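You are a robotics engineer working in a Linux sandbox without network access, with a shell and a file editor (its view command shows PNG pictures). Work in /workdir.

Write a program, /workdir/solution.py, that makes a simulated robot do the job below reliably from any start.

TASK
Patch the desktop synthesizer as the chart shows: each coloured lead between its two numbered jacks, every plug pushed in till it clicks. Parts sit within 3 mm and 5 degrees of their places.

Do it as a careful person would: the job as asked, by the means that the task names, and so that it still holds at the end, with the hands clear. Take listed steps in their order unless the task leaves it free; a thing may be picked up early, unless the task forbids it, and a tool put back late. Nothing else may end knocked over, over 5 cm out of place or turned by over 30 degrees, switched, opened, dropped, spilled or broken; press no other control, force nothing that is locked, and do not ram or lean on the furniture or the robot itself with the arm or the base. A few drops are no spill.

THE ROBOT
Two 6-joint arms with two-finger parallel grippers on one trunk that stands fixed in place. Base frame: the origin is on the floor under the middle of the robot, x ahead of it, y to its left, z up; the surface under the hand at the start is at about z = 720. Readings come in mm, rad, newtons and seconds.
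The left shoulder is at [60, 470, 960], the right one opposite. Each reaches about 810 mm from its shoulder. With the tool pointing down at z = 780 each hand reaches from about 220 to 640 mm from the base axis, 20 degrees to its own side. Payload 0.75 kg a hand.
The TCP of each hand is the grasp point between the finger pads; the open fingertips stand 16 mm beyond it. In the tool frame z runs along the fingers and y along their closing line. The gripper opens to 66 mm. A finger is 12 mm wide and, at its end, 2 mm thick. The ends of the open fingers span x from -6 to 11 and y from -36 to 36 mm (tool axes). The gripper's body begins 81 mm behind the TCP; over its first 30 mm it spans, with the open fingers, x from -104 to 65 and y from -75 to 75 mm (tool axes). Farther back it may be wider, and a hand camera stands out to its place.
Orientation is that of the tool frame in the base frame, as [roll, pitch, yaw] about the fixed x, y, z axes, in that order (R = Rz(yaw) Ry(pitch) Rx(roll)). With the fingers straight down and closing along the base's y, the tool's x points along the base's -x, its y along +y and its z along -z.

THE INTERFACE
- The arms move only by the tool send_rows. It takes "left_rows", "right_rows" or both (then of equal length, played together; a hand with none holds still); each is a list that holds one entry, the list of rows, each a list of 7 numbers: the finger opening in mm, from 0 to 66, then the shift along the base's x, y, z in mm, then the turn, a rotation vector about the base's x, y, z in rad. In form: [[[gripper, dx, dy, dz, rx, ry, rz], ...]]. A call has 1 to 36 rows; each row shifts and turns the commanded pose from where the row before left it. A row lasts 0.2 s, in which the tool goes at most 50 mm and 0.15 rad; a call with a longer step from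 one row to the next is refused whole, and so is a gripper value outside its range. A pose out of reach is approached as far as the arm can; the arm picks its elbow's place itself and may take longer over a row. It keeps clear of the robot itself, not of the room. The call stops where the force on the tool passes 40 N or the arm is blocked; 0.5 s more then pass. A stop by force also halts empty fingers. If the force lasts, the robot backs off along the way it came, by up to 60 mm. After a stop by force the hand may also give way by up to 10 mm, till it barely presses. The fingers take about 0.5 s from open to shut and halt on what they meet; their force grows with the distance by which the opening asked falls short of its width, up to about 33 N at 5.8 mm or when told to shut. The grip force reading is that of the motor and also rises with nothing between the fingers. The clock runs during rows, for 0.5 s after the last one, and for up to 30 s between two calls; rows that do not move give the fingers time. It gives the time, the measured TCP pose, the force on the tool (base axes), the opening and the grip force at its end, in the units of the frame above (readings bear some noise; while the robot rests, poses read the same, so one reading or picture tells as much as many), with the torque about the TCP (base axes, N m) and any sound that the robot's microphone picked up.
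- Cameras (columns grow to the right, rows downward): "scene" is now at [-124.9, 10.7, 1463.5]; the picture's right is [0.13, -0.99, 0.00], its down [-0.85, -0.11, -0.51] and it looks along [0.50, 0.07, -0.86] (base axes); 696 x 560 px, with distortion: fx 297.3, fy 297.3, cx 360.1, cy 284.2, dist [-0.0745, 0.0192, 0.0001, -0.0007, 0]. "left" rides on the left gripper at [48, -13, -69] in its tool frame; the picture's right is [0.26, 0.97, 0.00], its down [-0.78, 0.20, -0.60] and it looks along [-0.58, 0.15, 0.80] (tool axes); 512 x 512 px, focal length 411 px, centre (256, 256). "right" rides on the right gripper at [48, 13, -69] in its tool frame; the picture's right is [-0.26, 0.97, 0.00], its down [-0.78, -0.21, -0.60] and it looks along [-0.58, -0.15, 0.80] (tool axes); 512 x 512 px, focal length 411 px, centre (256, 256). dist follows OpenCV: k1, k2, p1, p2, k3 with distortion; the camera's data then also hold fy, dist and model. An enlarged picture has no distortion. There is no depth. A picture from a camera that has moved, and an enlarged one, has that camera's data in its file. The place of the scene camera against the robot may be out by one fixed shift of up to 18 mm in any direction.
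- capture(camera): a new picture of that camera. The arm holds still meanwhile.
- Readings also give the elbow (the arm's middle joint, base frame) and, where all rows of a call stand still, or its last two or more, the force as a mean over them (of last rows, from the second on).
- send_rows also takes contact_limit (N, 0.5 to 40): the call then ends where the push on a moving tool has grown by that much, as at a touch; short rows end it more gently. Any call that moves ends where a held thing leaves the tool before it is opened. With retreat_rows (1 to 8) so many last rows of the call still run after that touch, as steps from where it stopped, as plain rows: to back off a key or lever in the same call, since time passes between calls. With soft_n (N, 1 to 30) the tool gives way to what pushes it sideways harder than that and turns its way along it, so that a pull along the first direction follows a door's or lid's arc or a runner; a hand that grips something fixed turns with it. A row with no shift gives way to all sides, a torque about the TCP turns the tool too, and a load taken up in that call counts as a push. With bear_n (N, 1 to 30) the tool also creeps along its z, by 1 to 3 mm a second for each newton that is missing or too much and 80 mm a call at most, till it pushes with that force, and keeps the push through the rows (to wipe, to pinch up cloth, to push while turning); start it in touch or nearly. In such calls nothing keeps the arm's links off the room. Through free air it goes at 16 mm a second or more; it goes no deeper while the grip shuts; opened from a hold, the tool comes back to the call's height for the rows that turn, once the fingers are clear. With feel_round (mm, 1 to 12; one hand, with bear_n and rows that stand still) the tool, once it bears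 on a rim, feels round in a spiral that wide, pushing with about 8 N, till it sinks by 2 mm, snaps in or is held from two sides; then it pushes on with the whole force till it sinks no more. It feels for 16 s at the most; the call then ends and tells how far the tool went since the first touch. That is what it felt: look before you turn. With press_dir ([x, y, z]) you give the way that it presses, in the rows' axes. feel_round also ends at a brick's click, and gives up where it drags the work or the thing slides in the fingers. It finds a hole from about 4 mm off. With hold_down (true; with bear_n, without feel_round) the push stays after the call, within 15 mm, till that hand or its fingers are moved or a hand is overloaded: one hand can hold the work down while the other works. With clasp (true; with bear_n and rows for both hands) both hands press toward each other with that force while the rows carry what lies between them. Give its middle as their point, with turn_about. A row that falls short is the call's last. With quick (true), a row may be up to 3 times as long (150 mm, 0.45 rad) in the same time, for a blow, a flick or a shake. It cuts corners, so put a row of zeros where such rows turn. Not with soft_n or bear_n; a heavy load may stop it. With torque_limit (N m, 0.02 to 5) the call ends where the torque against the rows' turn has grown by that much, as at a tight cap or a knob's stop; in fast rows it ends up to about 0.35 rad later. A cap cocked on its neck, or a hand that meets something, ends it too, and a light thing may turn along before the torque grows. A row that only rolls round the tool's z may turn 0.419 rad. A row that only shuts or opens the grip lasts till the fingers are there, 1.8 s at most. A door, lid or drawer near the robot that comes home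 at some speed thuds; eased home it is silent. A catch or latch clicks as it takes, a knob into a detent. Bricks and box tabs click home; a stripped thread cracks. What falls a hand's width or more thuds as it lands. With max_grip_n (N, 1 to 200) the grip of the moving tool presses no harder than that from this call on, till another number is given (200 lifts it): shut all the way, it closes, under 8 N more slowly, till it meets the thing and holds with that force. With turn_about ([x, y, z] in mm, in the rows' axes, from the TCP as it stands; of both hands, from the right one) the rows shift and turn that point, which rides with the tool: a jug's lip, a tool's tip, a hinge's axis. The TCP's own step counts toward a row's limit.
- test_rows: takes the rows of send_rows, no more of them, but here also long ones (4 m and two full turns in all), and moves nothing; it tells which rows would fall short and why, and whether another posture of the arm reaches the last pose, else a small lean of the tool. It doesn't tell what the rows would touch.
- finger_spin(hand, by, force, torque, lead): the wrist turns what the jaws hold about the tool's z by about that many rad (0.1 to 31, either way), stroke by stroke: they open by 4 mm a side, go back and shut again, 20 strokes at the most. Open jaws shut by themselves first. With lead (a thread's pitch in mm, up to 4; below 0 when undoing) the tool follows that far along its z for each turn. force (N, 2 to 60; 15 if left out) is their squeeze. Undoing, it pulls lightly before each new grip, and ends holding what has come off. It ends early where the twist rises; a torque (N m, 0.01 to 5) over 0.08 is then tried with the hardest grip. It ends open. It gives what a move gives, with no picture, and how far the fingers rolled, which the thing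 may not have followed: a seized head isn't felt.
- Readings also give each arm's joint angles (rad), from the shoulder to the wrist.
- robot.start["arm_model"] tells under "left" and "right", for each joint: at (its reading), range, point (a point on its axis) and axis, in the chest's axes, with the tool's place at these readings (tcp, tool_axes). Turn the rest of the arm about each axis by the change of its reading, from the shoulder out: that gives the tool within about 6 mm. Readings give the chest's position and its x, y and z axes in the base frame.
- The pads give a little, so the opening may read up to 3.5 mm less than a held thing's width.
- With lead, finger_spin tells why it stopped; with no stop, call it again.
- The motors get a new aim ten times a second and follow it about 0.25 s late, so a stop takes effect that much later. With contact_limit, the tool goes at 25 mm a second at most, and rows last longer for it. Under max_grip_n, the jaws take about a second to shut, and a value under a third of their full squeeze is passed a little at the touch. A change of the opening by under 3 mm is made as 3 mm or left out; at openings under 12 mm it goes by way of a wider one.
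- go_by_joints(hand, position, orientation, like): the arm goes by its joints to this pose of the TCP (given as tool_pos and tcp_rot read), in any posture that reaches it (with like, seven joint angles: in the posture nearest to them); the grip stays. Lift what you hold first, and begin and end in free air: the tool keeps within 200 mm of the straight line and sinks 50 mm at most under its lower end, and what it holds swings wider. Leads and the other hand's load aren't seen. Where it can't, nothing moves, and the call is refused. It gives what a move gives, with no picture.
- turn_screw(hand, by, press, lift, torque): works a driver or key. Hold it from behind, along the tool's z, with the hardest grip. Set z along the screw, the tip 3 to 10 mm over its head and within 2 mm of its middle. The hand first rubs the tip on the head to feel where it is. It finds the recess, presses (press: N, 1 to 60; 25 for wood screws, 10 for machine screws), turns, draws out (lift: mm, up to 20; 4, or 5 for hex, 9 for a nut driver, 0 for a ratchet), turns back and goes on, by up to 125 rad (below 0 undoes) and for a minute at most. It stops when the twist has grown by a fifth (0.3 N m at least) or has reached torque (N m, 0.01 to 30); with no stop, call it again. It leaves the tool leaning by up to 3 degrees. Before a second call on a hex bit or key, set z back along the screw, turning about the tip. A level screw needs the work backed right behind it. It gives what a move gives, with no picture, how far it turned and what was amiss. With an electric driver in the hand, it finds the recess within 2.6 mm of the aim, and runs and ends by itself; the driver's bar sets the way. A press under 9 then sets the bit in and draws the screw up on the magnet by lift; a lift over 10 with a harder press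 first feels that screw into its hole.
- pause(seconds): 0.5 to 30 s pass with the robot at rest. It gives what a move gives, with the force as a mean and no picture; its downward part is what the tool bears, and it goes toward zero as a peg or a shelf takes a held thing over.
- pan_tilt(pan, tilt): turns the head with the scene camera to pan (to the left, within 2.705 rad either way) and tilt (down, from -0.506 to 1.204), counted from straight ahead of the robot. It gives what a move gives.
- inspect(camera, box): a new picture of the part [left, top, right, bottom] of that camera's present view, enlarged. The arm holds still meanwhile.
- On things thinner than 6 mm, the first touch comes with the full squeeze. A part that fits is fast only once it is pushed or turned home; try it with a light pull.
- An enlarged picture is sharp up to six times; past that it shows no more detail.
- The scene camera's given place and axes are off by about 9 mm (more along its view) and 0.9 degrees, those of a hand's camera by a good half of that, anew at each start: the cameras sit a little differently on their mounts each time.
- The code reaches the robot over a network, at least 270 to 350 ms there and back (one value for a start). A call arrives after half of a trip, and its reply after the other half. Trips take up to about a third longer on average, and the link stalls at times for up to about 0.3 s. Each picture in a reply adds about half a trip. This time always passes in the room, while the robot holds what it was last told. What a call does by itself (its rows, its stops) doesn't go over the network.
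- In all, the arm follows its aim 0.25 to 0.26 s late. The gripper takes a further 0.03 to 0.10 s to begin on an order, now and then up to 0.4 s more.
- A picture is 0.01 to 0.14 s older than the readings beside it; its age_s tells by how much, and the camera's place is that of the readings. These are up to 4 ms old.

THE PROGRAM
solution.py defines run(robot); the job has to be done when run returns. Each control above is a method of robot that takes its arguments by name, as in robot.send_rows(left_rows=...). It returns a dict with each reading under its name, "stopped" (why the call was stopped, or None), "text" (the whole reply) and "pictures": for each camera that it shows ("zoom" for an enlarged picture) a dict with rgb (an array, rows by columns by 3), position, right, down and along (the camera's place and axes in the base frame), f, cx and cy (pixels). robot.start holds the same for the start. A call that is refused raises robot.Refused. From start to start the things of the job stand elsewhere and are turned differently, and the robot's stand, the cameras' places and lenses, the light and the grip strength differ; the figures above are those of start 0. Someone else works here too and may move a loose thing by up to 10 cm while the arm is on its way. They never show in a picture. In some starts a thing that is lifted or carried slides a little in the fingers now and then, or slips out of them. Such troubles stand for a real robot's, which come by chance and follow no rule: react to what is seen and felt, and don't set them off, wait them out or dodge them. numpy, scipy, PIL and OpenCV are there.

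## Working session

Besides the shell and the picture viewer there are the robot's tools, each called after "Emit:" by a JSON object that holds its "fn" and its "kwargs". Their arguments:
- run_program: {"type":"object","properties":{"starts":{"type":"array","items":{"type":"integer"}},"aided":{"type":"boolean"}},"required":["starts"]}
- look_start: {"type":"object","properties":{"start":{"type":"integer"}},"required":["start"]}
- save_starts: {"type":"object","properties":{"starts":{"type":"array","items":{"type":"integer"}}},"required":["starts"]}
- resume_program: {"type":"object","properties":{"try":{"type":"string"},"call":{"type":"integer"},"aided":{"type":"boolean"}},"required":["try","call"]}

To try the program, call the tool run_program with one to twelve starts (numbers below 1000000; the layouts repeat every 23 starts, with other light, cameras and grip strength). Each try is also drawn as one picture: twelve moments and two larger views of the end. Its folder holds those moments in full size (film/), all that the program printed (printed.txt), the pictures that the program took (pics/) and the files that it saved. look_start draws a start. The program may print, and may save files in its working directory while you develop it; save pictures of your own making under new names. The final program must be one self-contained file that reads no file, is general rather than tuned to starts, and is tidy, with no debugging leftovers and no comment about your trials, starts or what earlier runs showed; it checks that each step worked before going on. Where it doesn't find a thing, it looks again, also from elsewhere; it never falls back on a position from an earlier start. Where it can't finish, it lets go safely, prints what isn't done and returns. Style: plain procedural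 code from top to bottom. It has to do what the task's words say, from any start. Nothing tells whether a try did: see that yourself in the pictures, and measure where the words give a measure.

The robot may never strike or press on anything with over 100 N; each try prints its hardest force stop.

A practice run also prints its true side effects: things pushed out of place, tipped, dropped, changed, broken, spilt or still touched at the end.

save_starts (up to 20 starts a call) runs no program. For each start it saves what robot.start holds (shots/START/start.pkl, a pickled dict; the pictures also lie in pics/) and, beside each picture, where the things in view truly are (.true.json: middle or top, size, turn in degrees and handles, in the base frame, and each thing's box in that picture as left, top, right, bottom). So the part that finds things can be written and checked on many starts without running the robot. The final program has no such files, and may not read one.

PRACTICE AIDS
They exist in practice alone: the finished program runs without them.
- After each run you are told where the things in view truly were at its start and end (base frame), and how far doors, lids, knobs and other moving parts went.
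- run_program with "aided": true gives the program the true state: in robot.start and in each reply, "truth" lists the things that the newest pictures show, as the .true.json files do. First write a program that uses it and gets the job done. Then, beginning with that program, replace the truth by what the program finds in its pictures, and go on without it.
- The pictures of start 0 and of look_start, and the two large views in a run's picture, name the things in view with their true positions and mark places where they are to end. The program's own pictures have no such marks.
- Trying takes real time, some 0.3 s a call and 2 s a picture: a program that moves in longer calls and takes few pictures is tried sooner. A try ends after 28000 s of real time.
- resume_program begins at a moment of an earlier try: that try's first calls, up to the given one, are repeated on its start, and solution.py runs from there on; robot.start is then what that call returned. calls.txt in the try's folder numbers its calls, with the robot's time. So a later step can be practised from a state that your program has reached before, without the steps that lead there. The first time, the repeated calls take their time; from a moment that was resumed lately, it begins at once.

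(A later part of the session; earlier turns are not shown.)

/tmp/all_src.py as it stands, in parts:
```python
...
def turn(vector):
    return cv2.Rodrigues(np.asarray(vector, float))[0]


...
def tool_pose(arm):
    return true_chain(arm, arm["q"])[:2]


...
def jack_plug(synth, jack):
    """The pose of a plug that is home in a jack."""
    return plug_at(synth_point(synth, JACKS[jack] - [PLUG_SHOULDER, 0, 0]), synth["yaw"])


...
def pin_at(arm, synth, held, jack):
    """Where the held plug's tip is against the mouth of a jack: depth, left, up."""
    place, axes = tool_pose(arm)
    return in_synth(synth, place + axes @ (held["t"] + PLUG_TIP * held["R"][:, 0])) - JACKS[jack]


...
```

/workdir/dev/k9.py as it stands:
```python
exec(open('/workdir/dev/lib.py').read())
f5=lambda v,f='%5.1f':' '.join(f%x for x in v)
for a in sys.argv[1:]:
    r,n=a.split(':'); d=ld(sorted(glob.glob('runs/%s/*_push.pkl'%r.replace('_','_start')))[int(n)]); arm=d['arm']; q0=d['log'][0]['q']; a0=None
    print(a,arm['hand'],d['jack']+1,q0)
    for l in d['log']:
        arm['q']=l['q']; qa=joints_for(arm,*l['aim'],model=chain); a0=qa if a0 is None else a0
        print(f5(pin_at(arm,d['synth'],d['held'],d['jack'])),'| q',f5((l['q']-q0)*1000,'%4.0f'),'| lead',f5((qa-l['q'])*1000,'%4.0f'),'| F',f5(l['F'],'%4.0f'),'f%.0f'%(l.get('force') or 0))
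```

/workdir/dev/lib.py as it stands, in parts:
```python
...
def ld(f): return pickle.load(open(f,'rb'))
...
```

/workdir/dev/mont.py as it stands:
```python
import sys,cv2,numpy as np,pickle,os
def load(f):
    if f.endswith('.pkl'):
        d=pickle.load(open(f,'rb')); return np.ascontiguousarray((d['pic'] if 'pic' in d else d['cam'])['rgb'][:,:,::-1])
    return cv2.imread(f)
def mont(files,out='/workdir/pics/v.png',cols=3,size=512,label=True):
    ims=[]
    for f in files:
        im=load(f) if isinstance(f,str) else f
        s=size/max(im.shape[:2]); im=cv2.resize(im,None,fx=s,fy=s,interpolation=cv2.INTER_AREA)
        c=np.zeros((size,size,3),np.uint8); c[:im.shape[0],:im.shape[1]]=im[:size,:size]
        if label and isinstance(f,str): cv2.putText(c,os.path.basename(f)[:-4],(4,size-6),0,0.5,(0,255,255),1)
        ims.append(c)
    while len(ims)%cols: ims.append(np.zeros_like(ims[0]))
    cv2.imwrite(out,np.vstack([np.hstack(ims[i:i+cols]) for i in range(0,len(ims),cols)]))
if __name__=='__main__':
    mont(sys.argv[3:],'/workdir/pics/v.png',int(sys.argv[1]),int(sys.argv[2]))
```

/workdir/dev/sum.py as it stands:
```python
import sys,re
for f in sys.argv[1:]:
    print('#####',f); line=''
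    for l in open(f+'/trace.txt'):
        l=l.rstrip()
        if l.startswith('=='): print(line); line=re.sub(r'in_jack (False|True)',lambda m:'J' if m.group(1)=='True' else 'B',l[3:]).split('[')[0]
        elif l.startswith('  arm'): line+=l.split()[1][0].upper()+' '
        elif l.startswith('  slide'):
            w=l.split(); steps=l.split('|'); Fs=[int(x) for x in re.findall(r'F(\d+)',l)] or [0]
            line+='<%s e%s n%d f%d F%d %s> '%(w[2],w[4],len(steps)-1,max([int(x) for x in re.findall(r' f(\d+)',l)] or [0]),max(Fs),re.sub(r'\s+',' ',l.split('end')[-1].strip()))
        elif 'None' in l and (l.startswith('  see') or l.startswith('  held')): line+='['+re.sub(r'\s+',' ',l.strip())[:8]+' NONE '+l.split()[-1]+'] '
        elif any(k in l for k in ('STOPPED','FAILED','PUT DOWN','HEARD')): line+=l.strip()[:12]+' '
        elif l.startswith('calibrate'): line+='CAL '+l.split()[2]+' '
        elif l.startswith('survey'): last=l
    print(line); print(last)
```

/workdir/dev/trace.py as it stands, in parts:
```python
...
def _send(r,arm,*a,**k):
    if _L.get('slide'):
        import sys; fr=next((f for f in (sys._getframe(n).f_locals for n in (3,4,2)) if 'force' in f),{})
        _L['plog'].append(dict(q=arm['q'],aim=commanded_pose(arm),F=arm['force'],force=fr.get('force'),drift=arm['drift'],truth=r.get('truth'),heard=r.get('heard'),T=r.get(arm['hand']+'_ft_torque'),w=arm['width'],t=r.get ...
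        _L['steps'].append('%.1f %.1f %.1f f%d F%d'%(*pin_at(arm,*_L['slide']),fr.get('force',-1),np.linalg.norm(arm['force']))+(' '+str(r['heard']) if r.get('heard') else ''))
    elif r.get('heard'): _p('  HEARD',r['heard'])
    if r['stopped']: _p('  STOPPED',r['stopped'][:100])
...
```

```bash
cd /workdir; python3 dev/sum.py runs/032_*; cat > dev/w9.py <<'E'
exec(open('/workdir/dev/lib.py').read())
def rows_of(f):
    d=ld(f); arm=d['arm']; s=d['synth']; out=[]; goal=jack_plug(s,d['jack'])['t']
    for l in d['log'][1:]:
        arm['q']=l['q']; pin=pin_at(arm,s,d['held'],d['jack']); a=tool_pose(arm)[1]@d['held']['R'][:,0]@turn([0,0,s['yaw']])
        T=l.get('truth') or []; T=T['things'] if isinstance(T,dict) else T
        T=[t for t in T if 'plug' in t['name'] and t['centre'][2]>770]
        t=min(T,key=lambda t:abs(t['centre'][1]-goal[1])) if T else None
        out.append((l.get('force') or 0,pin,np.degrees(a[1:]),t,l))
    return d,out
if __name__=='__main__':
  for f in sorted(sum([glob.glob('runs/%s*/*_push.pkl'%a) for a in sys.argv[1:]],[])):
    d,out=rows_of(f); print(f[5:],d['arm']['hand'],d['jack']+1,d['result'],'e%.2f'%d['arm']['q'][2])
    for fo,pin,a,t,l in out:
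        if pin[0]>1: print('  f%3.0f %5.1f %4.1f %4.1f a %4.1f %4.1f |'%(fo,*pin,*a),t and (t['centre'],t['yaw'],t['tilt'],t.get('foot_top_z')),l['F'].round(),l.get('heard') or '')
E
python3 dev/w9.py 032_start209 | head -120
```

```text
##### runs/032_start209
CAL True CAL True 
green 7 B R <home e1.29 n11 f0 F14 [13.2 0. 0.6]> 
green 12 B R <home e1.89 n17 f0 F26 [13.7 0.4 0.1]> 
red 3 B L <home e1.54 n17 f0 F27 [15.1 0.3 0.5]> 
red 6 B L <stuck e1.08 n19 f0 F26 [11.9 -0.4 -1.3]> 
red 6 J R <stuck e1.38 n17 f0 F24 [17.8 2.3 3.9]> 
survey True [424.6 -59.9 781.5] -0.97 t675 call 246 #49
##### runs/032_start216
CAL True CAL True 
green 7 B R <home e1.08 n15 f0 F25 [13.7 0. 0.8]> 
green 12 B R <home e1.56 n17 f0 F17 [13.6 0.2 0.5]> 
red 3 B L <home e1.13 n14 f0 F19 [13. -0.7 -0.7]> 
red 6 B R <stuck e1.11 n21 f0 F26 [13.1 0.4 0.4]> 
red 6 J L <home e0.90 n11 f0 F29 [14.2 0.1 -0.2]> 
survey True [535.1 -77.7 774.3] 0.56 t663 call 249 #49
##### runs/032_start227
CAL True CAL True 
red 3 B L <home e1.42 n16 f0 F17 [13.9 -0.4 0.2]> 
red 6 B L <home e1.05 n17 f0 F29 [15.4 -0.4 0.5]> 
green 7 B R <home e1.13 n18 f0 F29 [13.6 -0.1 1.1]> 
green 12 B R <home e1.40 n13 f0 F15 [14.4 0.7 1.1]> 
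survey True [514.1 -31.8 773.4] -0.31 t578 call 211 #43
032_start209/017_push.pkl right 7 home e1.28
  f  0   2.2  0.4  0.3 a -0.1 -0.2 | ([400.0, -28.0, 778.0], -90.0, 90, [772.0, 784.0]) [-5. -6.  3.] 
  f  0   3.3  0.1  0.1 a  0.0 -0.2 | ([401.0, -28.0, 778.0], -90.0, 90, [772.0, 784.0]) [-4. -4.  2.] 
  f  0   4.0  0.2  0.2 a  0.2 -0.0 | ([401.0, -28.0, 778.0], -90.0, 90, [772.0, 784.0]) [-2.  4. -1.] 
  f  0   4.4  0.1  0.2 a -0.1 -0.0 | ([402.0, -28.0, 778.0], -90.0, 90, [772.0, 784.0]) [-4.  3. -2.] 
  f  0   7.3  0.1  0.2 a  0.4  0.2 | ([405.0, -28.0, 778.0], -90.0, 90, [772.0, 785.0]) [-5.  3. -4.] 
  f  0   7.6  0.1  0.2 a  0.2  0.1 | ([405.0, -28.0, 778.0], -90.0, 90, [772.0, 785.0]) [-6.  2. -3.] 
  f  0   8.4  0.4  0.5 a -0.1  0.1 | ([406.0, -28.0, 778.0], -90.0, 90, [772.0, 785.0]) [-8.  0. -4.] 
  f  0   8.8  0.4  0.6 a  0.1  0.2 | ([406.0, -28.0, 778.0], -90.0, 90, [772.0, 785.0]) [-13.  -4.  -3.] 
  f  0  13.3 -0.1  0.4 a -0.1  0.4 | ([411.0, -28.0, 778.0], -90.0, 89, [772.0, 785.0]) [-6.  8. -5.] snap
  f  0  13.2  0.0  0.6 a  0.0  0.4 | ([411.0, -28.0, 778.0], -90.0, 89, [772.0, 785.0]) [ 2.  0. -4.] 
032_start209/025_push.pkl right 12 home e1.84
  f  0   1.1  0.7  0.2 a -0.0 -0.0 | ([398.0, -168.0, 778.0], -90.0, 90, [771.0, 785.0]) [-6. -7.  4.] 
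  f  0   2.5  0.3  0.2 a  0.3 -0.0 | ([400.0, -168.0, 778.0], -90.0, 90, [771.0, 785.0]) [-6. -5.  3.] 
  f  0   3.3  0.8 -0.1 a  0.4 -0.0 | ([400.0, -168.0, 778.0], -89.0, 91, [771.0, 785.0]) [-9. -8.  2.] 
  f  0   4.1  0.8 -0.1 a  0.2 -0.0 | ([401.0, -168.0, 778.0], -90.0, 90, [771.0, 785.0]) [-12.  -8.   4.] 
  f  0   4.6  0.6 -0.1 a  0.1 -0.0 | ([402.0, -168.0, 778.0], -90.0, 91, [771.0, 785.0]) [-11.  -5.   5.] 
  f  0   6.5  0.4 -0.2 a  0.2  0.1 | ([404.0, -168.0, 778.0], -90.0, 91, [771.0, 785.0]) [-14.  -6.   2.] 
  f  0   8.0  0.4 -0.4 a  0.2 -0.0 | ([405.0, -168.0, 778.0], -90.0, 91, [771.0, 785.0]) [-15.  -7.   2.] 
  f  0   8.4  0.4 -0.1 a -0.2  0.2 | ([406.0, -168.0, 778.0], -90.0, 91, [771.0, 785.0]) [-14.  -5.   4.] 
  f  0   8.6  0.5 -0.2 a  0.2  0.1 | ([406.0, -168.0, 778.0], -90.0, 91, [771.0, 785.0]) [-19.  -8.   2.] 
  f  0   9.0  0.5 -0.3 a  0.2  0.1 | ([406.0, -168.0, 778.0], -90.0, 91, [771.0, 785.0]) [-21.  -8.   2.] 
  f  0   9.5  0.5 -0.4 a -0.0 -0.3 | ([406.0, -168.0, 778.0], -90.0, 90, [771.0, 785.0]) [-22.  -5.   2.] 
  f  0  10.2  0.6 -0.2 a -0.2 -0.0 | ([407.0, -168.0, 778.0], -90.0, 91, [771.0, 785.0]) [-21.  -4.   3.] 
  f  0  10.3  0.5 -0.3 a -0.3  0.1 | ([407.0, -168.0, 778.0], -90.0, 91, [771.0, 785.0]) [-25.  -7.   4.] 
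  f  0  10.8  0.7 -0.4 a  0.3  0.1 | ([408.0, -168.0, 778.0], -89.0, 91, [771.0, 785.0]) [-26.  -5.   2.] 
  f  0  12.0  0.7 -0.2 a  0.7  0.1 | ([409.0, -168.0, 778.0], -89.0, 91, [771.0, 785.0]) [-26.  -5.   0.] 
  f  0  13.8  0.5  0.1 a  0.0  0.2 | ([411.0, -168.0, 778.0], -90.0, 91, [771.0, 785.0]) [-25.  -6.  -1.] snap
  f  0  13.7  0.4  0.1 a -0.6 -0.2 | ([411.0, -168.0, 778.0], -90.0, 90, [771.0, 785.0]) [-7. -7.  2.] 
032_start209/033_push.pkl left 3 home e1.52
  f  0   1.5 -1.2  0.2 a -0.5  0.3 | ([399.0, 83.0, 778.0], -90.0, 90, [772.0, 784.0]) [-7. 11.  3.] 
  f  0   1.8 -1.0 -0.4 a  0.2 -0.3 | ([399.0, 83.0, 778.0], -90.0, 90, [772.0, 784.0]) [-10.  12.   4.] 
  f  0   1.8 -0.9 -0.5 a  0.0 -0.4 | ([399.0, 83.0, 778.0], -90.0, 89, [772.0, 784.0]) [-12.  11.   5.] 
  f  0   4.1 -0.2  0.2 a -0.0 -0.0 | ([402.0, 84.0, 778.0], -90.0, 90, [772.0, 784.0]) [-10.   3.   1.] 
  f  0   7.3 -0.3 -0.3 a -0.2  0.0 | ([405.0, 84.0, 778.0], -90.0, 90, [772.0, 784.0]) [-2. -6. -2.] 
  f  0   7.8 -0.4 -0.6 a -0.1  0.1 | ([405.0, 84.0, 778.0], -90.0, 90, [772.0, 784.0]) [ 1. -9. -0.] 
  f  0   7.9 -0.5 -0.6 a -0.3  0.0 | ([405.0, 84.0, 778.0], -90.0, 90, [772.0, 784.0]) [ -1. -11.  -1.] 
  f  0   8.2 -0.7 -0.3 a -0.3 -0.1 | ([406.0, 84.0, 778.0], -90.0, 90, [772.0, 784.0]) [-9. -3. -0.] 
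  f  0   8.7 -0.7 -0.3 a  0.3 -0.1 | ([406.0, 84.0, 778.0], -90.0, 90, [772.0, 784.0]) [ -6. -10.  -1.] 
  f  0   8.7 -0.8 -0.3 a -0.2 -0.0 | ([406.0, 84.0, 778.0], -90.0, 90, [772.0, 784.0]) [-10.  -6.  -2.] 
  f  0   9.5 -0.6 -0.7 a -0.1  0.2 | ([407.0, 84.0, 778.0], -90.0, 90, [771.0, 784.0]) [-11.  -7.  -0.] 
  f  0   9.6 -0.7 -0.7 a -0.3  0.2 | ([407.0, 84.0, 778.0], -90.0, 90, [771.0, 784.0]) [-14.  -6.  -2.] 
  f  0   9.8 -0.7 -0.7 a -0.6  0.2 | ([407.0, 84.0, 778.0], -90.0, 90, [772.0, 784.0]) [-21.   1.  -2.] 
  f  0  10.0 -0.7 -0.5 a -0.4  0.1 | ([408.0, 84.0, 778.0], -90.0, 90, [772.0, 784.0]) [-26.   5.  -4.] 
  f  0  10.6 -0.7 -0.5 a  0.4  0.1 | ([408.0, 84.0, 778.0], -90.0, 90, [772.0, 784.0]) [-22.  -0.  -2.] 
  f  0  14.6 -0.5  0.5 a -0.0  0.5 | ([412.0, 84.0, 778.0], -90.0, 89, [772.0, 785.0]) [-18.  -2.  -5.] snap
  f  0  15.1  0.3  0.5 a  0.4  0.1 | ([412.0, 84.0, 778.0], -90.0, 89, [772.0, 785.0]) [-1.  4. -7.] 
032_start209/041_push.pkl left 6 stuck e1.08
  f  0   1.2 -0.3  0.6 a -0.3 -0.1 | ([399.0, 0.0, 779.0], -90.0, 89, [771.0, 786.0]) [-8. 13.  2.] 
  f  0   1.3 -0.9  0.4 a -0.2 -0.3 | ([399.0, -1.0, 779.0], -90.0, 89, [771.0, 786.0]) [-11.  17.   3.] 
  f  0   3.0  0.1 -0.0 a -0.1 -0.0 | ([401.0, 0.0, 778.0], -90.0, 89, [771.0, 786.0]) [-10.  11.   2.] 
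  f  0   4.2 -0.3 -0.2 a -0.0 -0.1 | ([402.0, 0.0, 778.0], -90.0, 89, [771.0, 786.0]) [-3. -3.  1.] 
  f  0   5.2 -0.5 -1.5 a -0.2  0.0 | ([403.0, 0.0, 777.0], -89.0, 92, [769.0, 785.0]) [  0. -12.   2.] 
  f  0   5.4 -0.5 -1.7 a -0.2  0.0 | ([403.0, 0.0, 777.0], -89.0, 93, [769.0, 785.0]) [-6. -6.  3.] 
  f  0   8.8 -0.5 -1.5 a -0.2  0.2 | ([406.0, 0.0, 777.0], -89.0, 93, [769.0, 785.0]) [-6. -9. -1.] 
  f  0   8.9 -0.6 -1.6 a -0.2  0.1 | ([406.0, 0.0, 777.0], -89.0, 93, [769.0, 785.0]) [-8. -2.  0.] 
  f  0   9.1 -0.7 -1.5 a -0.1  0.1 | ([407.0, 0.0, 777.0], -89.0, 93, [769.0, 785.0]) [-21.  16.  -1.] 
  f  0   9.7 -0.8 -1.3 a -0.0  0.1 | ([407.0, 0.0, 777.0], -89.0, 93, [769.0, 785.0]) [-12.  -5.   0.] 
  f  0   9.9 -0.8 -1.2 a -0.1  0.2 | ([408.0, 0.0, 777.0], -89.0, 93, [769.0, 785.0]) [-20.   8.  -1.] 
  f  0  10.3 -1.1 -1.6 a -0.1  0.2 | ([408.0, 0.0, 777.0], -89.0, 93, [769.0, 785.0]) [-20.   2.  -0.] 
  f  0  10.4 -1.1 -1.7 a -0.1  0.1 | ([408.0, 0.0, 777.0], -89.0, 93, [769.0, 785.0]) [-25.  11.  -1.] 
  f  0  10.5 -1.1 -1.7 a -0.1  0.1 | ([408.0, 0.0, 777.0], -89.0, 93, [769.0, 785.0]) [-20.   2.   0.] 
  f  0  10.8 -1.2 -1.8 a -0.1  0.1 | ([408.0, 0.0, 777.0], -89.0, 93, [769.0, 785.0]) [-18.  -4.   1.] 
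  f  0  10.8 -1.2 -1.8 a  0.1  0.1 | ([409.0, 0.0, 777.0], -89.0, 93, [769.0, 785.0]) [-20.   1.   1.] 
  f  0  11.7 -1.1 -1.7 a  0.2  0.2 | ([409.0, 0.0, 777.0], -89.0, 93, [769.0, 785.0]) [-23.   6.   1.] 
  f  0  11.9 -1.1 -1.6 a  0.2  0.2 | ([409.0, 0.0, 777.0], -89.0, 92, [769.0, 785.0]) [-25.   9.   1.] 
  f  0  11.9 -0.4 -1.3 a  0.0 -0.1 | ([409.0, 0.0, 777.0], -89.0, 92, [770.0, 785.0]) [-4.  8. -1.] 
032_start209/047_push.pkl right 6 stuck e1.38
  f  0   8.1 -0.0  0.5 a -0.0 -2.3 | ([409.0, 0.0, 777.0], -90.0, 91, [770.0, 785.0]) [ -8. -11.  -2.] 
  f  0   8.5 -0.0  1.1 a -0.4 -2.0 | ([409.0, 0.0, 778.0], -90.0, 91, [771.0, 785.0]) [-5. -3. -2.] 
  f  0   8.5 -0.0  1.1 a  0.2 -1.7 | ([409.0, 0.0, 778.0], -89.0, 91, [771.0, 785.0]) [-13.  -9.  -4.] 
  f  0   8.6  0.0  1.5 a  0.1 -1.4 | ([409.0, 0.0, 778.0], -90.0, 90, [771.0, 785.0]) [-10.  -4.  -3.] 
  f  0   8.8 -0.1  2.1 a  0.4 -0.9 | ([409.0, 0.0, 778.0], -89.0, 90, [771.0, 785.0]) [-17.  -8.  -3.] 
  f  0   8.6 -0.2  2.5 a  0.2 -0.7 | ([409.0, 0.0, 778.0], -89.0, 89, [771.0, 785.0]) [-16.  -3.  -3.] 
  f  0   8.7 -0.1  2.4 a  0.5 -0.7 | ([409.0, 0.0, 778.0], -89.0, 89, [771.0, 785.0]) [-21.  -6.  -2.] 
  f  0   9.8 -0.3  3.0 a -0.0 -0.6 | ([410.0, 0.0, 779.0], -89.0, 89, [771.0, 786.0]) [-21.  -7.  -3.] 
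  f  0  10.0 -0.2  3.1 a -0.2 -0.4 | ([410.0, 0.0, 779.0], -90.0, 89, [771.0, 786.0]) [-18.  -1.  -2.] 
  f  0  10.3 -0.1  3.1 a -0.0 -0.3 | ([410.0, 0.0, 779.0], -89.0, 89, [771.0, 786.0]) [-22.  -6.  -2.] 
  f  0  12.7  0.5  4.1 a  0.0  0.1 | ([413.0, 1.0, 779.0], -89.0, 88, [772.0, 787.0]) [-18.  -2.  -7.] 
  f  0  12.9  0.6  3.8 a  0.0  0.1 | ([413.0, 1.0, 779.0], -89.0, 88, [771.0, 786.0]) [-19.  -2.  -2.] 
  f  0  13.1  0.7  3.7 a  0.1  0.1 | ([413.0, 1.0, 779.0], -89.0, 88, [771.0, 786.0]) [-18.   3.  -2.] 
  f  0  13.0  0.9  3.6 a  0.2  0.1 | ([413.0, 1.0, 779.0], -89.0, 88, [771.0, 786.0]) [-24.  -5.  -2.] 
  f  0  17.2  1.9  4.7 a -0.1  0.3 | ([417.0, 2.0, 779.0], -90.0, 87, [772.0, 787.0]) [-19.  -5.  -8.] 
  f  0  18.2  2.4  4.6 a  0.1  0.2 | ([418.0, 2.0, 779.0], -90.0, 87, [772.0, 787.0]) [-22.  -8.  -7.] 
  f  0  17.8  2.3  3.9 a  0.2 -0.2 | ([418.0, 2.0, 779.0], -90.0, 88, [771.0, 786.0]) [-3. -5. -7.] 
```

```bash
cd /workdir && sed -i "s/fr=next((f for f in (sys._getframe(n).f_locals for n in (3,4,2)) if 'force' in f),{})/fr=sys._getframe(2)\n        while fr.f_code.co_name!='push_pin': fr=fr.f_back\n        fr=fr.f_locals/" dev/trace.py && sed -n '/^def _send/,/^_wrap(.send/p' dev/trace.py | cut -c1-120; python3 - <<'E'
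exec(open('/workdir/dev/lib.py').read())
d=ld('runs/032_start209/047_push.pkl')
for t in d['log'][1]['truth']: print(t)
print()
for t in d['log'][-1]['truth']: print(t)
E
cat runs/032_start209/printed.txt | head; cat > dev/w10.py <<'E'
exec(open('/workdir/dev/w9.py').read().split("if __name__")[0])
for f in sorted(sum([glob.glob('runs/%s*/*_push.pkl'%a) for a in sys.argv[1:]],[])):
    d,out=rows_of(f); print(f[5:],d['arm']['hand'],d['jack']+1,d['result'],'e%.2f'%d['arm']['q'][2],end=': ')
    print(' '.join('%d/%d/%d:F%d%s'%(t['centre'][0]%100,t['yaw']+90,t['tilt']-90,-l['F'][0],'*' if l.get('heard') else '') for fo,pin,a,t,l in out[:-1] if pin[0]>7 and t))
E
python3 dev/w10.py 032
```

```text
def _send(r,arm,*a,**k):
    if _L.get('slide'):
        import sys; fr=sys._getframe(2)
        while fr.f_code.co_name!='push_pin': fr=fr.f_back
        fr=fr.f_locals
        _L['plog'].append(dict(q=arm['q'],aim=commanded_pose(arm),F=arm['force'],force=fr.get('force'),drift=arm['drift'
        _L['steps'].append('%.1f %.1f %.1f f%d F%d'%(*pin_at(arm,*_L['slide']),fr.get('force',-1),np.linalg.norm(arm['fo
    elif r.get('heard'): _p('  HEARD',r['heard'])
    if r['stopped']: _p('  STOPPED',r['stopped'][:100])
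_wrap('send',_send)
{'name': 'yellow synth plug', 'centre': [354.0, 322.0, 754.0], 'size': [12.0, 12.0, 50.0], 'yaw': -90.0, 'tilt': 90, 'foot_top_z': [748.0, 760.0]}
{'name': 'yellow synth plug', 'centre': [354.0, 258.0, 754.0], 'size': [12.0, 12.0, 50.0], 'yaw': -90.0, 'tilt': 90, 'foot_top_z': [748.0, 760.0]}
{'name': 'red synth plug', 'centre': [413.0, 84.0, 778.0], 'size': [12.0, 12.0, 50.0], 'yaw': -90.0, 'tilt': 90, 'foot_top_z': [772.0, 784.0]}
{'name': 'red synth plug', 'centre': [409.0, 0.0, 777.0], 'size': [12.0, 12.0, 50.0], 'yaw': -90.0, 'tilt': 91, 'foot_top_z': [770.0, 785.0]}
{'name': 'blue synth plug', 'centre': [354.0, 202.0, 754.0], 'size': [12.0, 12.0, 50.0], 'yaw': -90.0, 'tilt': 90, 'foot_top_z': [748.0, 760.0]}
{'name': 'blue synth plug', 'centre': [354.0, 138.0, 754.0], 'size': [12.0, 12.0, 50.0], 'yaw': -90.0, 'tilt': 90, 'foot_top_z': [748.0, 760.0]}
{'name': 'green synth plug', 'centre': [412.0, -28.0, 778.0], 'size': [12.0, 12.0, 50.0], 'yaw': -90.0, 'tilt': 90, 'foot_top_z': [771.0, 784.0]}
{'name': 'green synth plug', 'centre': [412.0, -168.0, 778.0], 'size': [12.0, 12.0, 50.0], 'yaw': -91.0, 'tilt': 90, 'foot_top_z': [771.0, 785.0]}
{'name': 'orange synth plug', 'centre': [354.0, -38.0, 754.0], 'size': [12.0, 12.0, 50.0], 'yaw': -90.0, 'tilt': 90, 'foot_top_z': [748.0, 760.0]}
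{'name': 'orange synth plug', 'centre': [354.0, -102.0, 754.0], 'size': [12.0, 12.0, 50.0], 'yaw': -90.0, 'tilt': 90, 'foot_top_z': [748.0, 760.0]}
{'name': 'purple synth plug', 'centre': [354.0, -398.0, 754.0], 'size': [12.0, 12.0, 50.0], 'yaw': -90.0, 'tilt': 90, 'foot_top_z': [748.0, 760.0]}
{'name': 'purple synth plug', 'centre': [354.0, -462.0, 754.0], 'size': [12.0, 12.0, 50.0], 'yaw': -90.0, 'tilt': 90, 'foot_top_z': [748.0, 760.0]}
{'name': 'white synth plug', 'centre': [354.0, -278.0, 754.0], 'size': [12.0, 12.0, 50.0], 'yaw': -90.0, 'tilt': 90, 'foot_top_z': [748.0, 760.0]}
{'name': 'white synth plug', 'centre': [354.0, -342.0, 754.0], 'size': [12.0, 12.0, 50.0], 'yaw': -90.0, 'tilt': 90, 'foot_top_z': [748.0, 760.0]}
{'name': 'red synth lead', 'centre': [328.0, 43.0, 765.0], 'corners': [[390.0, 84.0, 778.0], [294.0, 68.0, 757.0], [291.0, 16.0, 754.0], [386.0, 0.0, 777.0]], 'top_z': 778.0}
{'name': 'slate patch board', 'centre': [370.0, -70.0, 734.0], 'size': [840.0, 320.0, 28.0], 'yaw': -90.0, 'tilt': 0, 'foot_top_z': [720.0, 748.0]}

{'name': 'yellow synth plug', 'centre': [354.0, 322.0, 754.0], 'size': [12.0, 12.0, 50.0], 'yaw': -90.0, 'tilt': 90, 'foot_top_z': [748.0, 760.0]}
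{'name': 'yellow synth plug', 'centre': [354.0, 258.0, 754.0], 'size': [12.0, 12.0, 50.0], 'yaw': -90.0, 'tilt': 90, 'foot_top_z': [748.0, 760.0]}
{'name': 'red synth plug', 'centre': [422.0, 87.0, 778.0], 'size': [12.0, 12.0, 50.0], 'yaw': -92.0, 'tilt': 90, 'foot_top_z': [772.0, 784.0]}
{'name': 'red synth plug', 'centre': [418.0, 2.0, 779.0], 'size': [12.0, 12.0, 50.0], 'yaw': -90.0, 'tilt': 88, 'foot_top_z': [771.0, 786.0]}
{'name': 'blue synth plug', 'centre': [354.0, 202.0, 754.0], 'size': [12.0, 12.0, 50.0], 'yaw': -90.0, 'tilt': 90, 'foot_top_z': [748.0, 760.0]}
{'name': 'blue synth plug', 'centre': [354.0, 138.0, 754.0], 'size': [12.0, 12.0, 50.0], 'yaw': -90.0, 'tilt': 90, 'foot_top_z': [748.0, 760.0]}
{'name': 'green synth plug', 'centre': [419.0, -25.0, 778.0], 'size': [12.0, 12.0, 50.0], 'yaw': -91.0, 'tilt': 90, 'foot_top_z': [771.0, 784.0]}
{'name': 'green synth plug', 'centre': [415.0, -165.0, 778.0], 'size': [12.0, 12.0, 50.0], 'yaw': -92.0, 'tilt': 90, 'foot_top_z': [771.0, 785.0]}
{'name': 'orange synth plug', 'centre': [354.0, -38.0, 754.0], 'size': [12.0, 12.0, 50.0], 'yaw': -90.0, 'tilt': 90, 'foot_top_z': [748.0, 760.0]}
{'name': 'orange synth plug', 'centre': [354.0, -102.0, 754.0], 'size': [12.0, 12.0, 50.0], 'yaw': -90.0, 'tilt': 90, 'foot_top_z': [748.0, 760.0]}
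{'name': 'purple synth plug', 'centre': [354.0, -398.0, 754.0], 'size': [12.0, 12.0, 50.0], 'yaw': -90.0, 'tilt': 90, 'foot_top_z': [748.0, 760.0]}
{'name': 'purple synth plug', 'centre': [354.0, -462.0, 754.0], 'size': [12.0, 12.0, 50.0], 'yaw': -90.0, 'tilt': 90, 'foot_top_z': [748.0, 760.0]}
{'name': 'white synth plug', 'centre': [354.0, -278.0, 754.0], 'size': [12.0, 12.0, 50.0], 'yaw': -90.0, 'tilt': 90, 'foot_top_z': [748.0, 760.0]}
{'name': 'white synth plug', 'centre': [354.0, -342.0, 754.0], 'size': [12.0, 12.0, 50.0], 'yaw': -90.0, 'tilt': 90, 'foot_top_z': [748.0, 760.0]}
{'name': 'red synth lead', 'centre': [337.0, 46.0, 768.0], 'corners': [[399.0, 87.0, 778.0], [303.0, 71.0, 760.0], [300.0, 19.0, 760.0], [395.0, 2.0, 780.0]], 'top_z': 780.0}
{'name': 'slate patch board', 'centre': [370.0, -70.0, 734.0], 'size': [840.0, 320.0, 28.0], 'yaw': -90.0, 'tilt': 0, 'foot_top_z': [720.0, 748.0]}
All leads are patched and every plug has clicked home.
032_start209/017_push.pkl right 7 home e1.28: 5/0/0:F5 5/0/0:F6 6/0/0:F8 6/0/0:F13 11/0/-1:F6*
032_start209/025_push.pkl right 12 home e1.84: 5/0/1:F15 6/0/1:F13 6/0/1:F18 6/0/1:F21 6/0/0:F21 7/0/1:F21 7/0/1:F25 8/1/1:F25 9/1/1:F25 11/0/1:F25*
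032_start209/033_push.pkl left 3 home e1.52: 5/0/0:F2 5/0/0:F0 5/0/0:F1 6/0/0:F9 6/0/0:F5 6/0/0:F9 7/0/0:F11 7/0/0:F13 7/0/0:F21 8/0/0:F26 8/0/0:F21 12/0/-1:F18*
032_start209/041_push.pkl left 6 stuck e1.08: 6/1/3:F5 6/1/3:F8 7/1/3:F20 7/1/3:F11 8/1/3:F20 8/1/3:F20 8/1/3:F24 8/1/3:F19 8/1/3:F18 9/1/3:F19 9/1/3:F23 9/1/2:F25
032_start209/047_push.pkl right 6 stuck e1.38: 9/0/1:F7 9/0/1:F4 9/1/1:F12 9/0/0:F10 9/1/0:F16 9/1/-1:F16 9/1/-1:F20 10/1/-1:F21 10/0/-1:F18 10/1/-1:F21 13/1/-2:F17 13/1/-2:F19 13/1/-2:F17 13/1/-2:F23 17/0/-3:F18 18/0/-3:F21
032_start216/017_push.pkl right 7 home e1.05: 5/1/0:F0 5/0/0:F6 6/0/-1:F7 6/0/-1:F12 6/0/-1:F8 6/0/-1:F23 7/0/-1:F19 8/0/-1:F9 11/0/-1:F7*
032_start216/025_push.pkl right 12 home e1.54: 5/0/0:F7 6/0/0:F7 6/0/0:F10 7/0/0:F11 7/1/0:F17 8/0/0:F16 9/1/0:F14 10/0/0:F14 11/0/0:F16*
032_start216/033_push.pkl left 3 home e1.11: 5/0/0:F1 6/0/0:F5 6/0/0:F6 7/0/1:F0 7/0/1:F5 8/0/1:F7 10/0/1:F8 10/0/1:F7*
032_start216/041_push.pkl right 6 stuck e1.09: 5/1/1:F1 6/0/1:F-1 6/1/1:F3 6/1/1:F10 7/0/0:F10 7/0/0:F20 7/1/-1:F16 7/1/-1:F11 8/1/-2:F15 8/1/-3:F14 8/1/-3:F14 8/1/-3:F24 8/0/-3:F15 8/1/-3:F14 8/1/-3:F21
032_start216/047_push.pkl left 6 home e0.92: 8/1/0:F6 8/1/0:F-2 9/0/0:F4 9/0/1:F1 9/0/1:F12 10/0/1:F6 10/0/1:F20 10/0/1:F11 10/0/1:F20 11/0/1:F26*
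032_start227/017_push.pkl left 3 home e1.40: 5/0/0:F0 5/0/0:F2 5/0/0:F2 6/0/0:F12 6/0/0:F8 7/0/0:F7 7/0/0:F11 8/0/0:F17 8/0/0:F17 11/-1/-1:F17*
032_start227/025_push.pkl left 6 home e1.03: 5/-1/-1:F20 6/0/-1:F10 6/0/-1:F11 7/0/-1:F8 7/0/-1:F11 8/0/1:F2 8/1/2:F4 8/0/2:F27 8/0/2:F22 12/0/0:F10*
032_start227/033_push.pkl right 7 home e1.10: 5/0/-1:F15 6/0/-1:F13 6/0/-1:F15 7/0/-1:F17 7/-1/-1:F19 8/0/-1:F16 8/0/-1:F26 8/-1/-1:F16 9/-1/-1:F21 10/-1/-1:F16 11/0/-1:F16*
032_start227/041_push.pkl right 12 home e1.37: 6/0/0:F6 6/0/0:F9 7/0/0:F12 7/0/0:F10 8/0/0:F5 8/0/0:F11 10/1/0:F7 12/0/0:F5*
```

```bash
cd /workdir && python3 dev/k9.py 032_209:3 032_209:4 032_216:3 032_227:1
```

```text
032_209:3 left 6 [ 1.07  0.91  1.08 -0.42  1.03  1.22]
 -1.1  -0.8   0.2 | q    0    0    0    0    0    0 | lead   -5   23  -44    9   23  -12 | F   -8   14    2 f0
  1.2  -0.3   0.6 | q   -4    4   -9    3    6   -8 | lead   -4   23  -43    7   20   -7 | F   -8   13    2 f0
  1.3  -0.9   0.4 | q   -5    7  -16    6   10  -10 | lead   -7   25  -45    3   19   -6 | F  -11   17    3 f0
  3.0   0.1  -0.0 | q   -6    9  -17    1   10   -6 | lead  -24   21  -43   -2   16   -6 | F  -10   11    2 f0
  4.2  -0.3  -0.2 | q   -9   10  -18    4    5   -8 | lead  -30    7  -34   -0    4  -14 | F   -3   -3    1 f0
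  5.2  -0.5  -1.5 | q  -11   10  -13    3   -6   -8 | lead  -40    6  -39   -1   11  -15 | F    0  -12    2 f0
  5.4  -0.5  -1.7 | q  -12    9  -10    4  -11   -8 | lead  -53    7  -44   -5   11  -15 | F   -6   -6    3 f0
  8.8  -0.5  -1.5 | q  -18   10  -12    5  -18  -12 | lead  -67    4  -42  -14   15  -10 | F   -6   -9   -1 f0
  8.9  -0.6  -1.6 | q  -19   10  -12    8  -20  -15 | lead  -59    5  -42   -8   11  -10 | F   -8   -2    0 f0
  9.1  -0.7  -1.5 | q  -19    9  -12    9  -21  -14 | lead  -78    4  -43  -16    9  -10 | F  -21   16   -1 f0
  9.7  -0.8  -1.3 | q  -20   10  -13   10  -22  -13 | lead  -94    3  -43  -23    7  -10 | F  -12   -5    0 f0
  9.9  -0.8  -1.2 | q  -20    9  -12    8  -24  -12 | lead -104    3  -45  -23    6  -12 | F  -20    8   -1 f0
 10.3  -1.1  -1.6 | q  -21   10  -12    9  -26  -12 | lead -120    1  -45  -29    5  -12 | F  -20    2   -0 f0
 10.4  -1.1  -1.7 | q  -22   11  -14   11  -25  -15 | lead -120   -1  -44  -31   -1  -11 | F  -25   11   -1 f0
 10.5  -1.1  -1.7 | q  -22   11  -14   11  -26  -16 | lead -120   -3  -46  -32   -5  -11 | F  -20    2    0 f0
 10.8  -1.2  -1.8 | q  -22   11  -14   12  -28  -16 | lead -120   -4  -48  -34   -7  -11 | F  -18   -4    1 f0
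 10.8  -1.2  -1.8 | q  -22   12  -15   12  -26  -12 | lead -121   -6  -47  -34  -13  -15 | F  -20    1    1 f0
 11.7  -1.1  -1.7 | q  -24   10  -12   11  -32  -11 | lead -120   -6  -52  -35  -11  -19 | F  -23    6    1 f0
 11.9  -1.1  -1.6 | q  -24   11  -13   11  -32  -11 | lead -122   -7  -52  -33  -15  -23 | F  -25    9    1 f0
 11.9  -0.4  -1.3 | q  -28    4   -1   19  -42  -17 | lead   -5   15  -49   14   28  -12 | F   -4    8   -1 f0
032_209:4 right 6 [ 1.03  0.78  1.38 -0.49  0.66  1.42]
  8.3  -0.0   0.2 | q    0    0    0    0    0    0 | lead   -5   10  -24   19    2  -25 | F    0    1    5 f0
  8.1  -0.0   0.5 | q    0   -0   -2    2    4   -8 | lead   -8   -2  -32   11   -1  -22 | F   -8  -11   -2 f0
  8.5  -0.0   1.1 | q    3    1   -4   -8    8    7 | lead  -27   -4  -31    1   -1  -29 | F   -5   -3   -2 f0
  8.5  -0.0   1.1 | q    3    1   -4  -13   10   -2 | lead  -40   -5  -32   -9   -1  -18 | F  -13   -9   -4 f0
  8.6   0.0   1.5 | q    6    1   -3  -25   10   11 | lead  -60   -7  -34  -14    1  -23 | F  -10   -4   -3 f0
  8.8  -0.1   2.1 | q    9    3   -5  -38   17   12 | lead  -79   -9  -34  -14   -5  -20 | F  -17   -8   -3 f0
  8.6  -0.2   2.5 | q   10    2   -2  -46   16   23 | lead  -97   -9  -37  -17   -3  -23 | F  -16   -3   -3 f0
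  8.7  -0.1   2.4 | q   10    2   -2  -45   15   16 | lead -116  -11  -39  -28   -1  -11 | F  -21   -6   -2 f0
  9.8  -0.3   3.0 | q   10    3   -5  -50   19   28 | lead -115  -14  -37  -29   -8  -17 | F  -21   -7   -3 f0
 10.0  -0.2   3.1 | q   10    3   -4  -55   16   37 | lead -117  -13  -39  -25   -7  -26 | F  -18   -1   -2 f0
 10.3  -0.1   3.1 | q   10    3   -4  -58   16   35 | lead -117  -15  -40  -26  -10  -26 | F  -22   -6   -2 f0
 12.7   0.5   4.1 | q    7    3   -3  -68    6   43 | lead -114  -16  -42  -19   -4  -35 | F  -18   -2   -7 f0
 12.9   0.6   3.8 | q    7    4   -4  -68    6   43 | lead -120  -16  -40  -12  -11  -40 | F  -19   -2   -2 f0
 13.1   0.7   3.7 | q    6    4   -4  -68    3   42 | lead -120  -18  -42  -13  -12  -40 | F  -18    3   -2 f0
 13.0   0.9   3.6 | q    6    4   -2  -68    1   42 | lead -121  -18  -45  -13  -14  -41 | F  -24   -5   -2 f0
 17.2   1.9   4.7 | q   -1    5   -4  -70  -17   49 | lead -113  -21  -45  -14   -1  -48 | F  -19   -5   -8 f0
 18.2   2.4   4.6 | q   -4    5   -4  -66  -24   42 | lead -121  -20  -44   -5   -9  -52 | F  -22   -8   -7 f0
 17.8   2.3   3.9 | q   -7    5   -5  -50  -24   27 | lead   -9   -7  -28   21    9  -33 | F   -3   -5   -7 f0
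032_216:3 right 6 [ 0.83  0.9   1.11 -0.08  0.66  1.  ]
 -1.3  -0.0   0.3 | q    0    0    0    0    0    0 | lead   -4   17  -41    6   20  -10 | F  -11  -11    2 f0
  1.4   0.1  -0.1 | q   -5    9  -18   12   11  -15 | lead   -3   15  -38    3   19   -7 | F  -12  -13    3 f0
  2.0   0.9  -0.0 | q   -6   15  -33   18   24  -18 | lead   -6   16  -39    4   15  -12 | F  -14  -14    2 f0
  2.6   0.7  -0.2 | q   -8   16  -34   22   24  -27 | lead  -20   14  -39   -4   12   -5 | F  -13  -12    3 f0
  4.1   0.9  -0.6 | q   -9   20  -39   20   23  -21 | lead  -35    8  -36   -8   11   -9 | F   -2    4    2 f0
  5.4   0.7  -0.6 | q  -15   19  -38   39   17  -47 | lead  -40   -5  -29   -9    5   -4 | F   -0    6   -2 f0
  7.2   0.6  -0.7 | q  -17   20  -36   41    6  -49 | lead  -49   -6  -32   -4    9   -6 | F   -1    7   -1 f0
  7.7   0.6  -0.9 | q  -19   20  -33   44   -0  -44 | lead  -53   -6  -35   -3   12  -12 | F    2   11   -1 f0
  7.8   0.6  -1.1 | q  -21   20  -34   55    1  -57 | lead  -62   -8  -34  -12    7   -4 | F   -3    6   -2 f0
  8.0   0.5  -1.0 | q  -22   20  -35   55    2  -62 | lead  -80   -9  -35  -20    2    6 | F  -10    1   -3 f0
  8.9   0.6  -0.8 | q  -22   20  -33   54   -6  -47 | lead  -95  -11  -39  -25    5   -3 | F  -11    4   -4 f0
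  8.9   0.5  -0.9 | q  -22   21  -35   54   -3  -49 | lead -101  -12  -37  -18   -1  -11 | F  -21   -4   -4 f0
  9.9   0.1  -0.8 | q  -24   20  -33   53   -8  -52 | lead -119  -14  -41  -23   -0   -9 | F  -16    1   -4 f0
 10.1   0.3  -0.6 | q  -24   20  -32   55  -10  -58 | lead -122  -13  -41  -14   -2  -13 | F  -12    8   -3 f0
 10.5   0.3  -0.5 | q  -28   19  -31   68  -12  -71 | lead -120  -14  -44  -23   -4   -2 | F  -15    4   -4 f0
 11.0   0.2  -0.3 | q  -28   20  -32   68  -13  -65 | lead -120  -15  -44  -22   -8   -7 | F  -14    5   -5 f0
 11.3   0.2  -0.3 | q  -28   20  -32   67  -15  -61 | lead -121  -16  -46  -18  -10  -16 | F  -14    5   -4 f0
 11.5   0.1  -0.3 | q  -29   20  -32   71  -15  -69 | lead -121  -18  -47  -20  -15  -13 | F  -25   -8   -6 f0
 12.3   0.3  -0.2 | q  -31   20  -32   76  -20  -68 | lead -120  -20  -48  -25  -14  -15 | F  -15    4   -4 f0
 13.2   0.4  -0.1 | q  -33   20  -31   79  -25  -77 | lead -121  -20  -50  -20  -13  -15 | F  -14    5   -5 f0
 13.4   0.4  -0.1 | q  -34   20  -29   81  -28  -80 | lead -123  -20  -51  -12  -14  -21 | F  -22   -4   -5 f0
 13.1   0.4   0.4 | q  -36   17  -27   96  -30  -87 | lead   -4    0  -37    7   28   -9 | F   -1    0   -8 f0
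032_227:1 left 6 [ 0.85  0.92  1.05 -0.31  0.92  0.98]
  0.1  -0.6   0.7 | q    0    0    0    0    0    0 | lead   -1    9  -27    2   17   -6 | F  -10   13    2 f0
  0.8  -0.7   0.2 | q   -2    2   -2    3   -1   -5 | lead   -3   13  -39    5   26  -11 | F  -12   14    2 f0
  2.7  -0.2   0.2 | q   -6    4   -7    8   -1  -17 | lead  -13   13  -41    1   28   -4 | F  -14   13    2 f0
  3.9  -0.1   0.3 | q   -8    8  -17   11    5  -21 | lead  -17   15  -47    0   31   -3 | F  -16   14    3 f0
  4.5  -0.3   0.2 | q  -12   10  -22   24    6  -23 | lead  -24   -0  -33  -10   10   -2 | F   -7    2    0 f0
  5.0  -0.1   0.3 | q  -13   10  -24   25    7  -24 | lead  -38   -2  -33  -16    5   -2 | F  -23   17    0 f0
  5.4  -0.1   0.1 | q  -14   11  -24   26    5  -30 | lead  -52   -4  -34  -23    2    3 | F  -16    8   -0 f0
  8.5   0.5   0.8 | q  -18   12  -28   25    1  -31 | lead  -63   -7  -32  -28    1    5 | F  -21   12   -2 f0
  9.6   0.1   0.5 | q  -21   16  -34   31    1  -30 | lead  -58  -10  -25  -24   -5   -0 | F  -11   -0    0 f0
  9.7   0.0   0.6 | q  -21   15  -31   29   -3  -30 | lead  -58   -8  -27  -18   -5   -6 | F  -11    0    3 f0
 10.3  -0.1   0.4 | q  -22   16  -34   30   -3  -28 | lead  -74  -12  -26  -25   -9   -9 | F   -9   -6    1 f0
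 10.7  -0.1   0.4 | q  -23   15  -30   30   -8  -37 | lead  -82  -11  -30  -26   -8   -4 | F  -11   -4    1 f0
 11.6  -0.3  -0.5 | q  -25   14  -23   32  -22  -38 | lead  -92  -11  -38  -30    1   -4 | F   -2  -15   -0 f0
 11.9  -0.2  -0.8 | q  -25   14  -24   32  -23  -33 | lead  -96  -12  -38  -26   -2  -10 | F   -4  -14    1 f0
 11.8  -0.1  -0.7 | q  -26   12  -20   34  -26  -42 | lead -110  -11  -43  -30   -3   -3 | F  -27   10   -0 f0
 11.9   0.0  -0.6 | q  -27   11  -17   34  -30  -36 | lead -109  -11  -48  -30   -4   -6 | F  -23    4    0 f0
 15.9   0.3   0.3 | q  -32   11  -18   35  -42  -34 | lead -104  -14  -48  -30    2   -9 | F  -11   -8   -3 f0
 15.4  -0.4   0.5 | q  -34   12  -23   45  -37  -47 | lead    3   -1  -30    6   29    6 | F    6   -7   -6 f0
```

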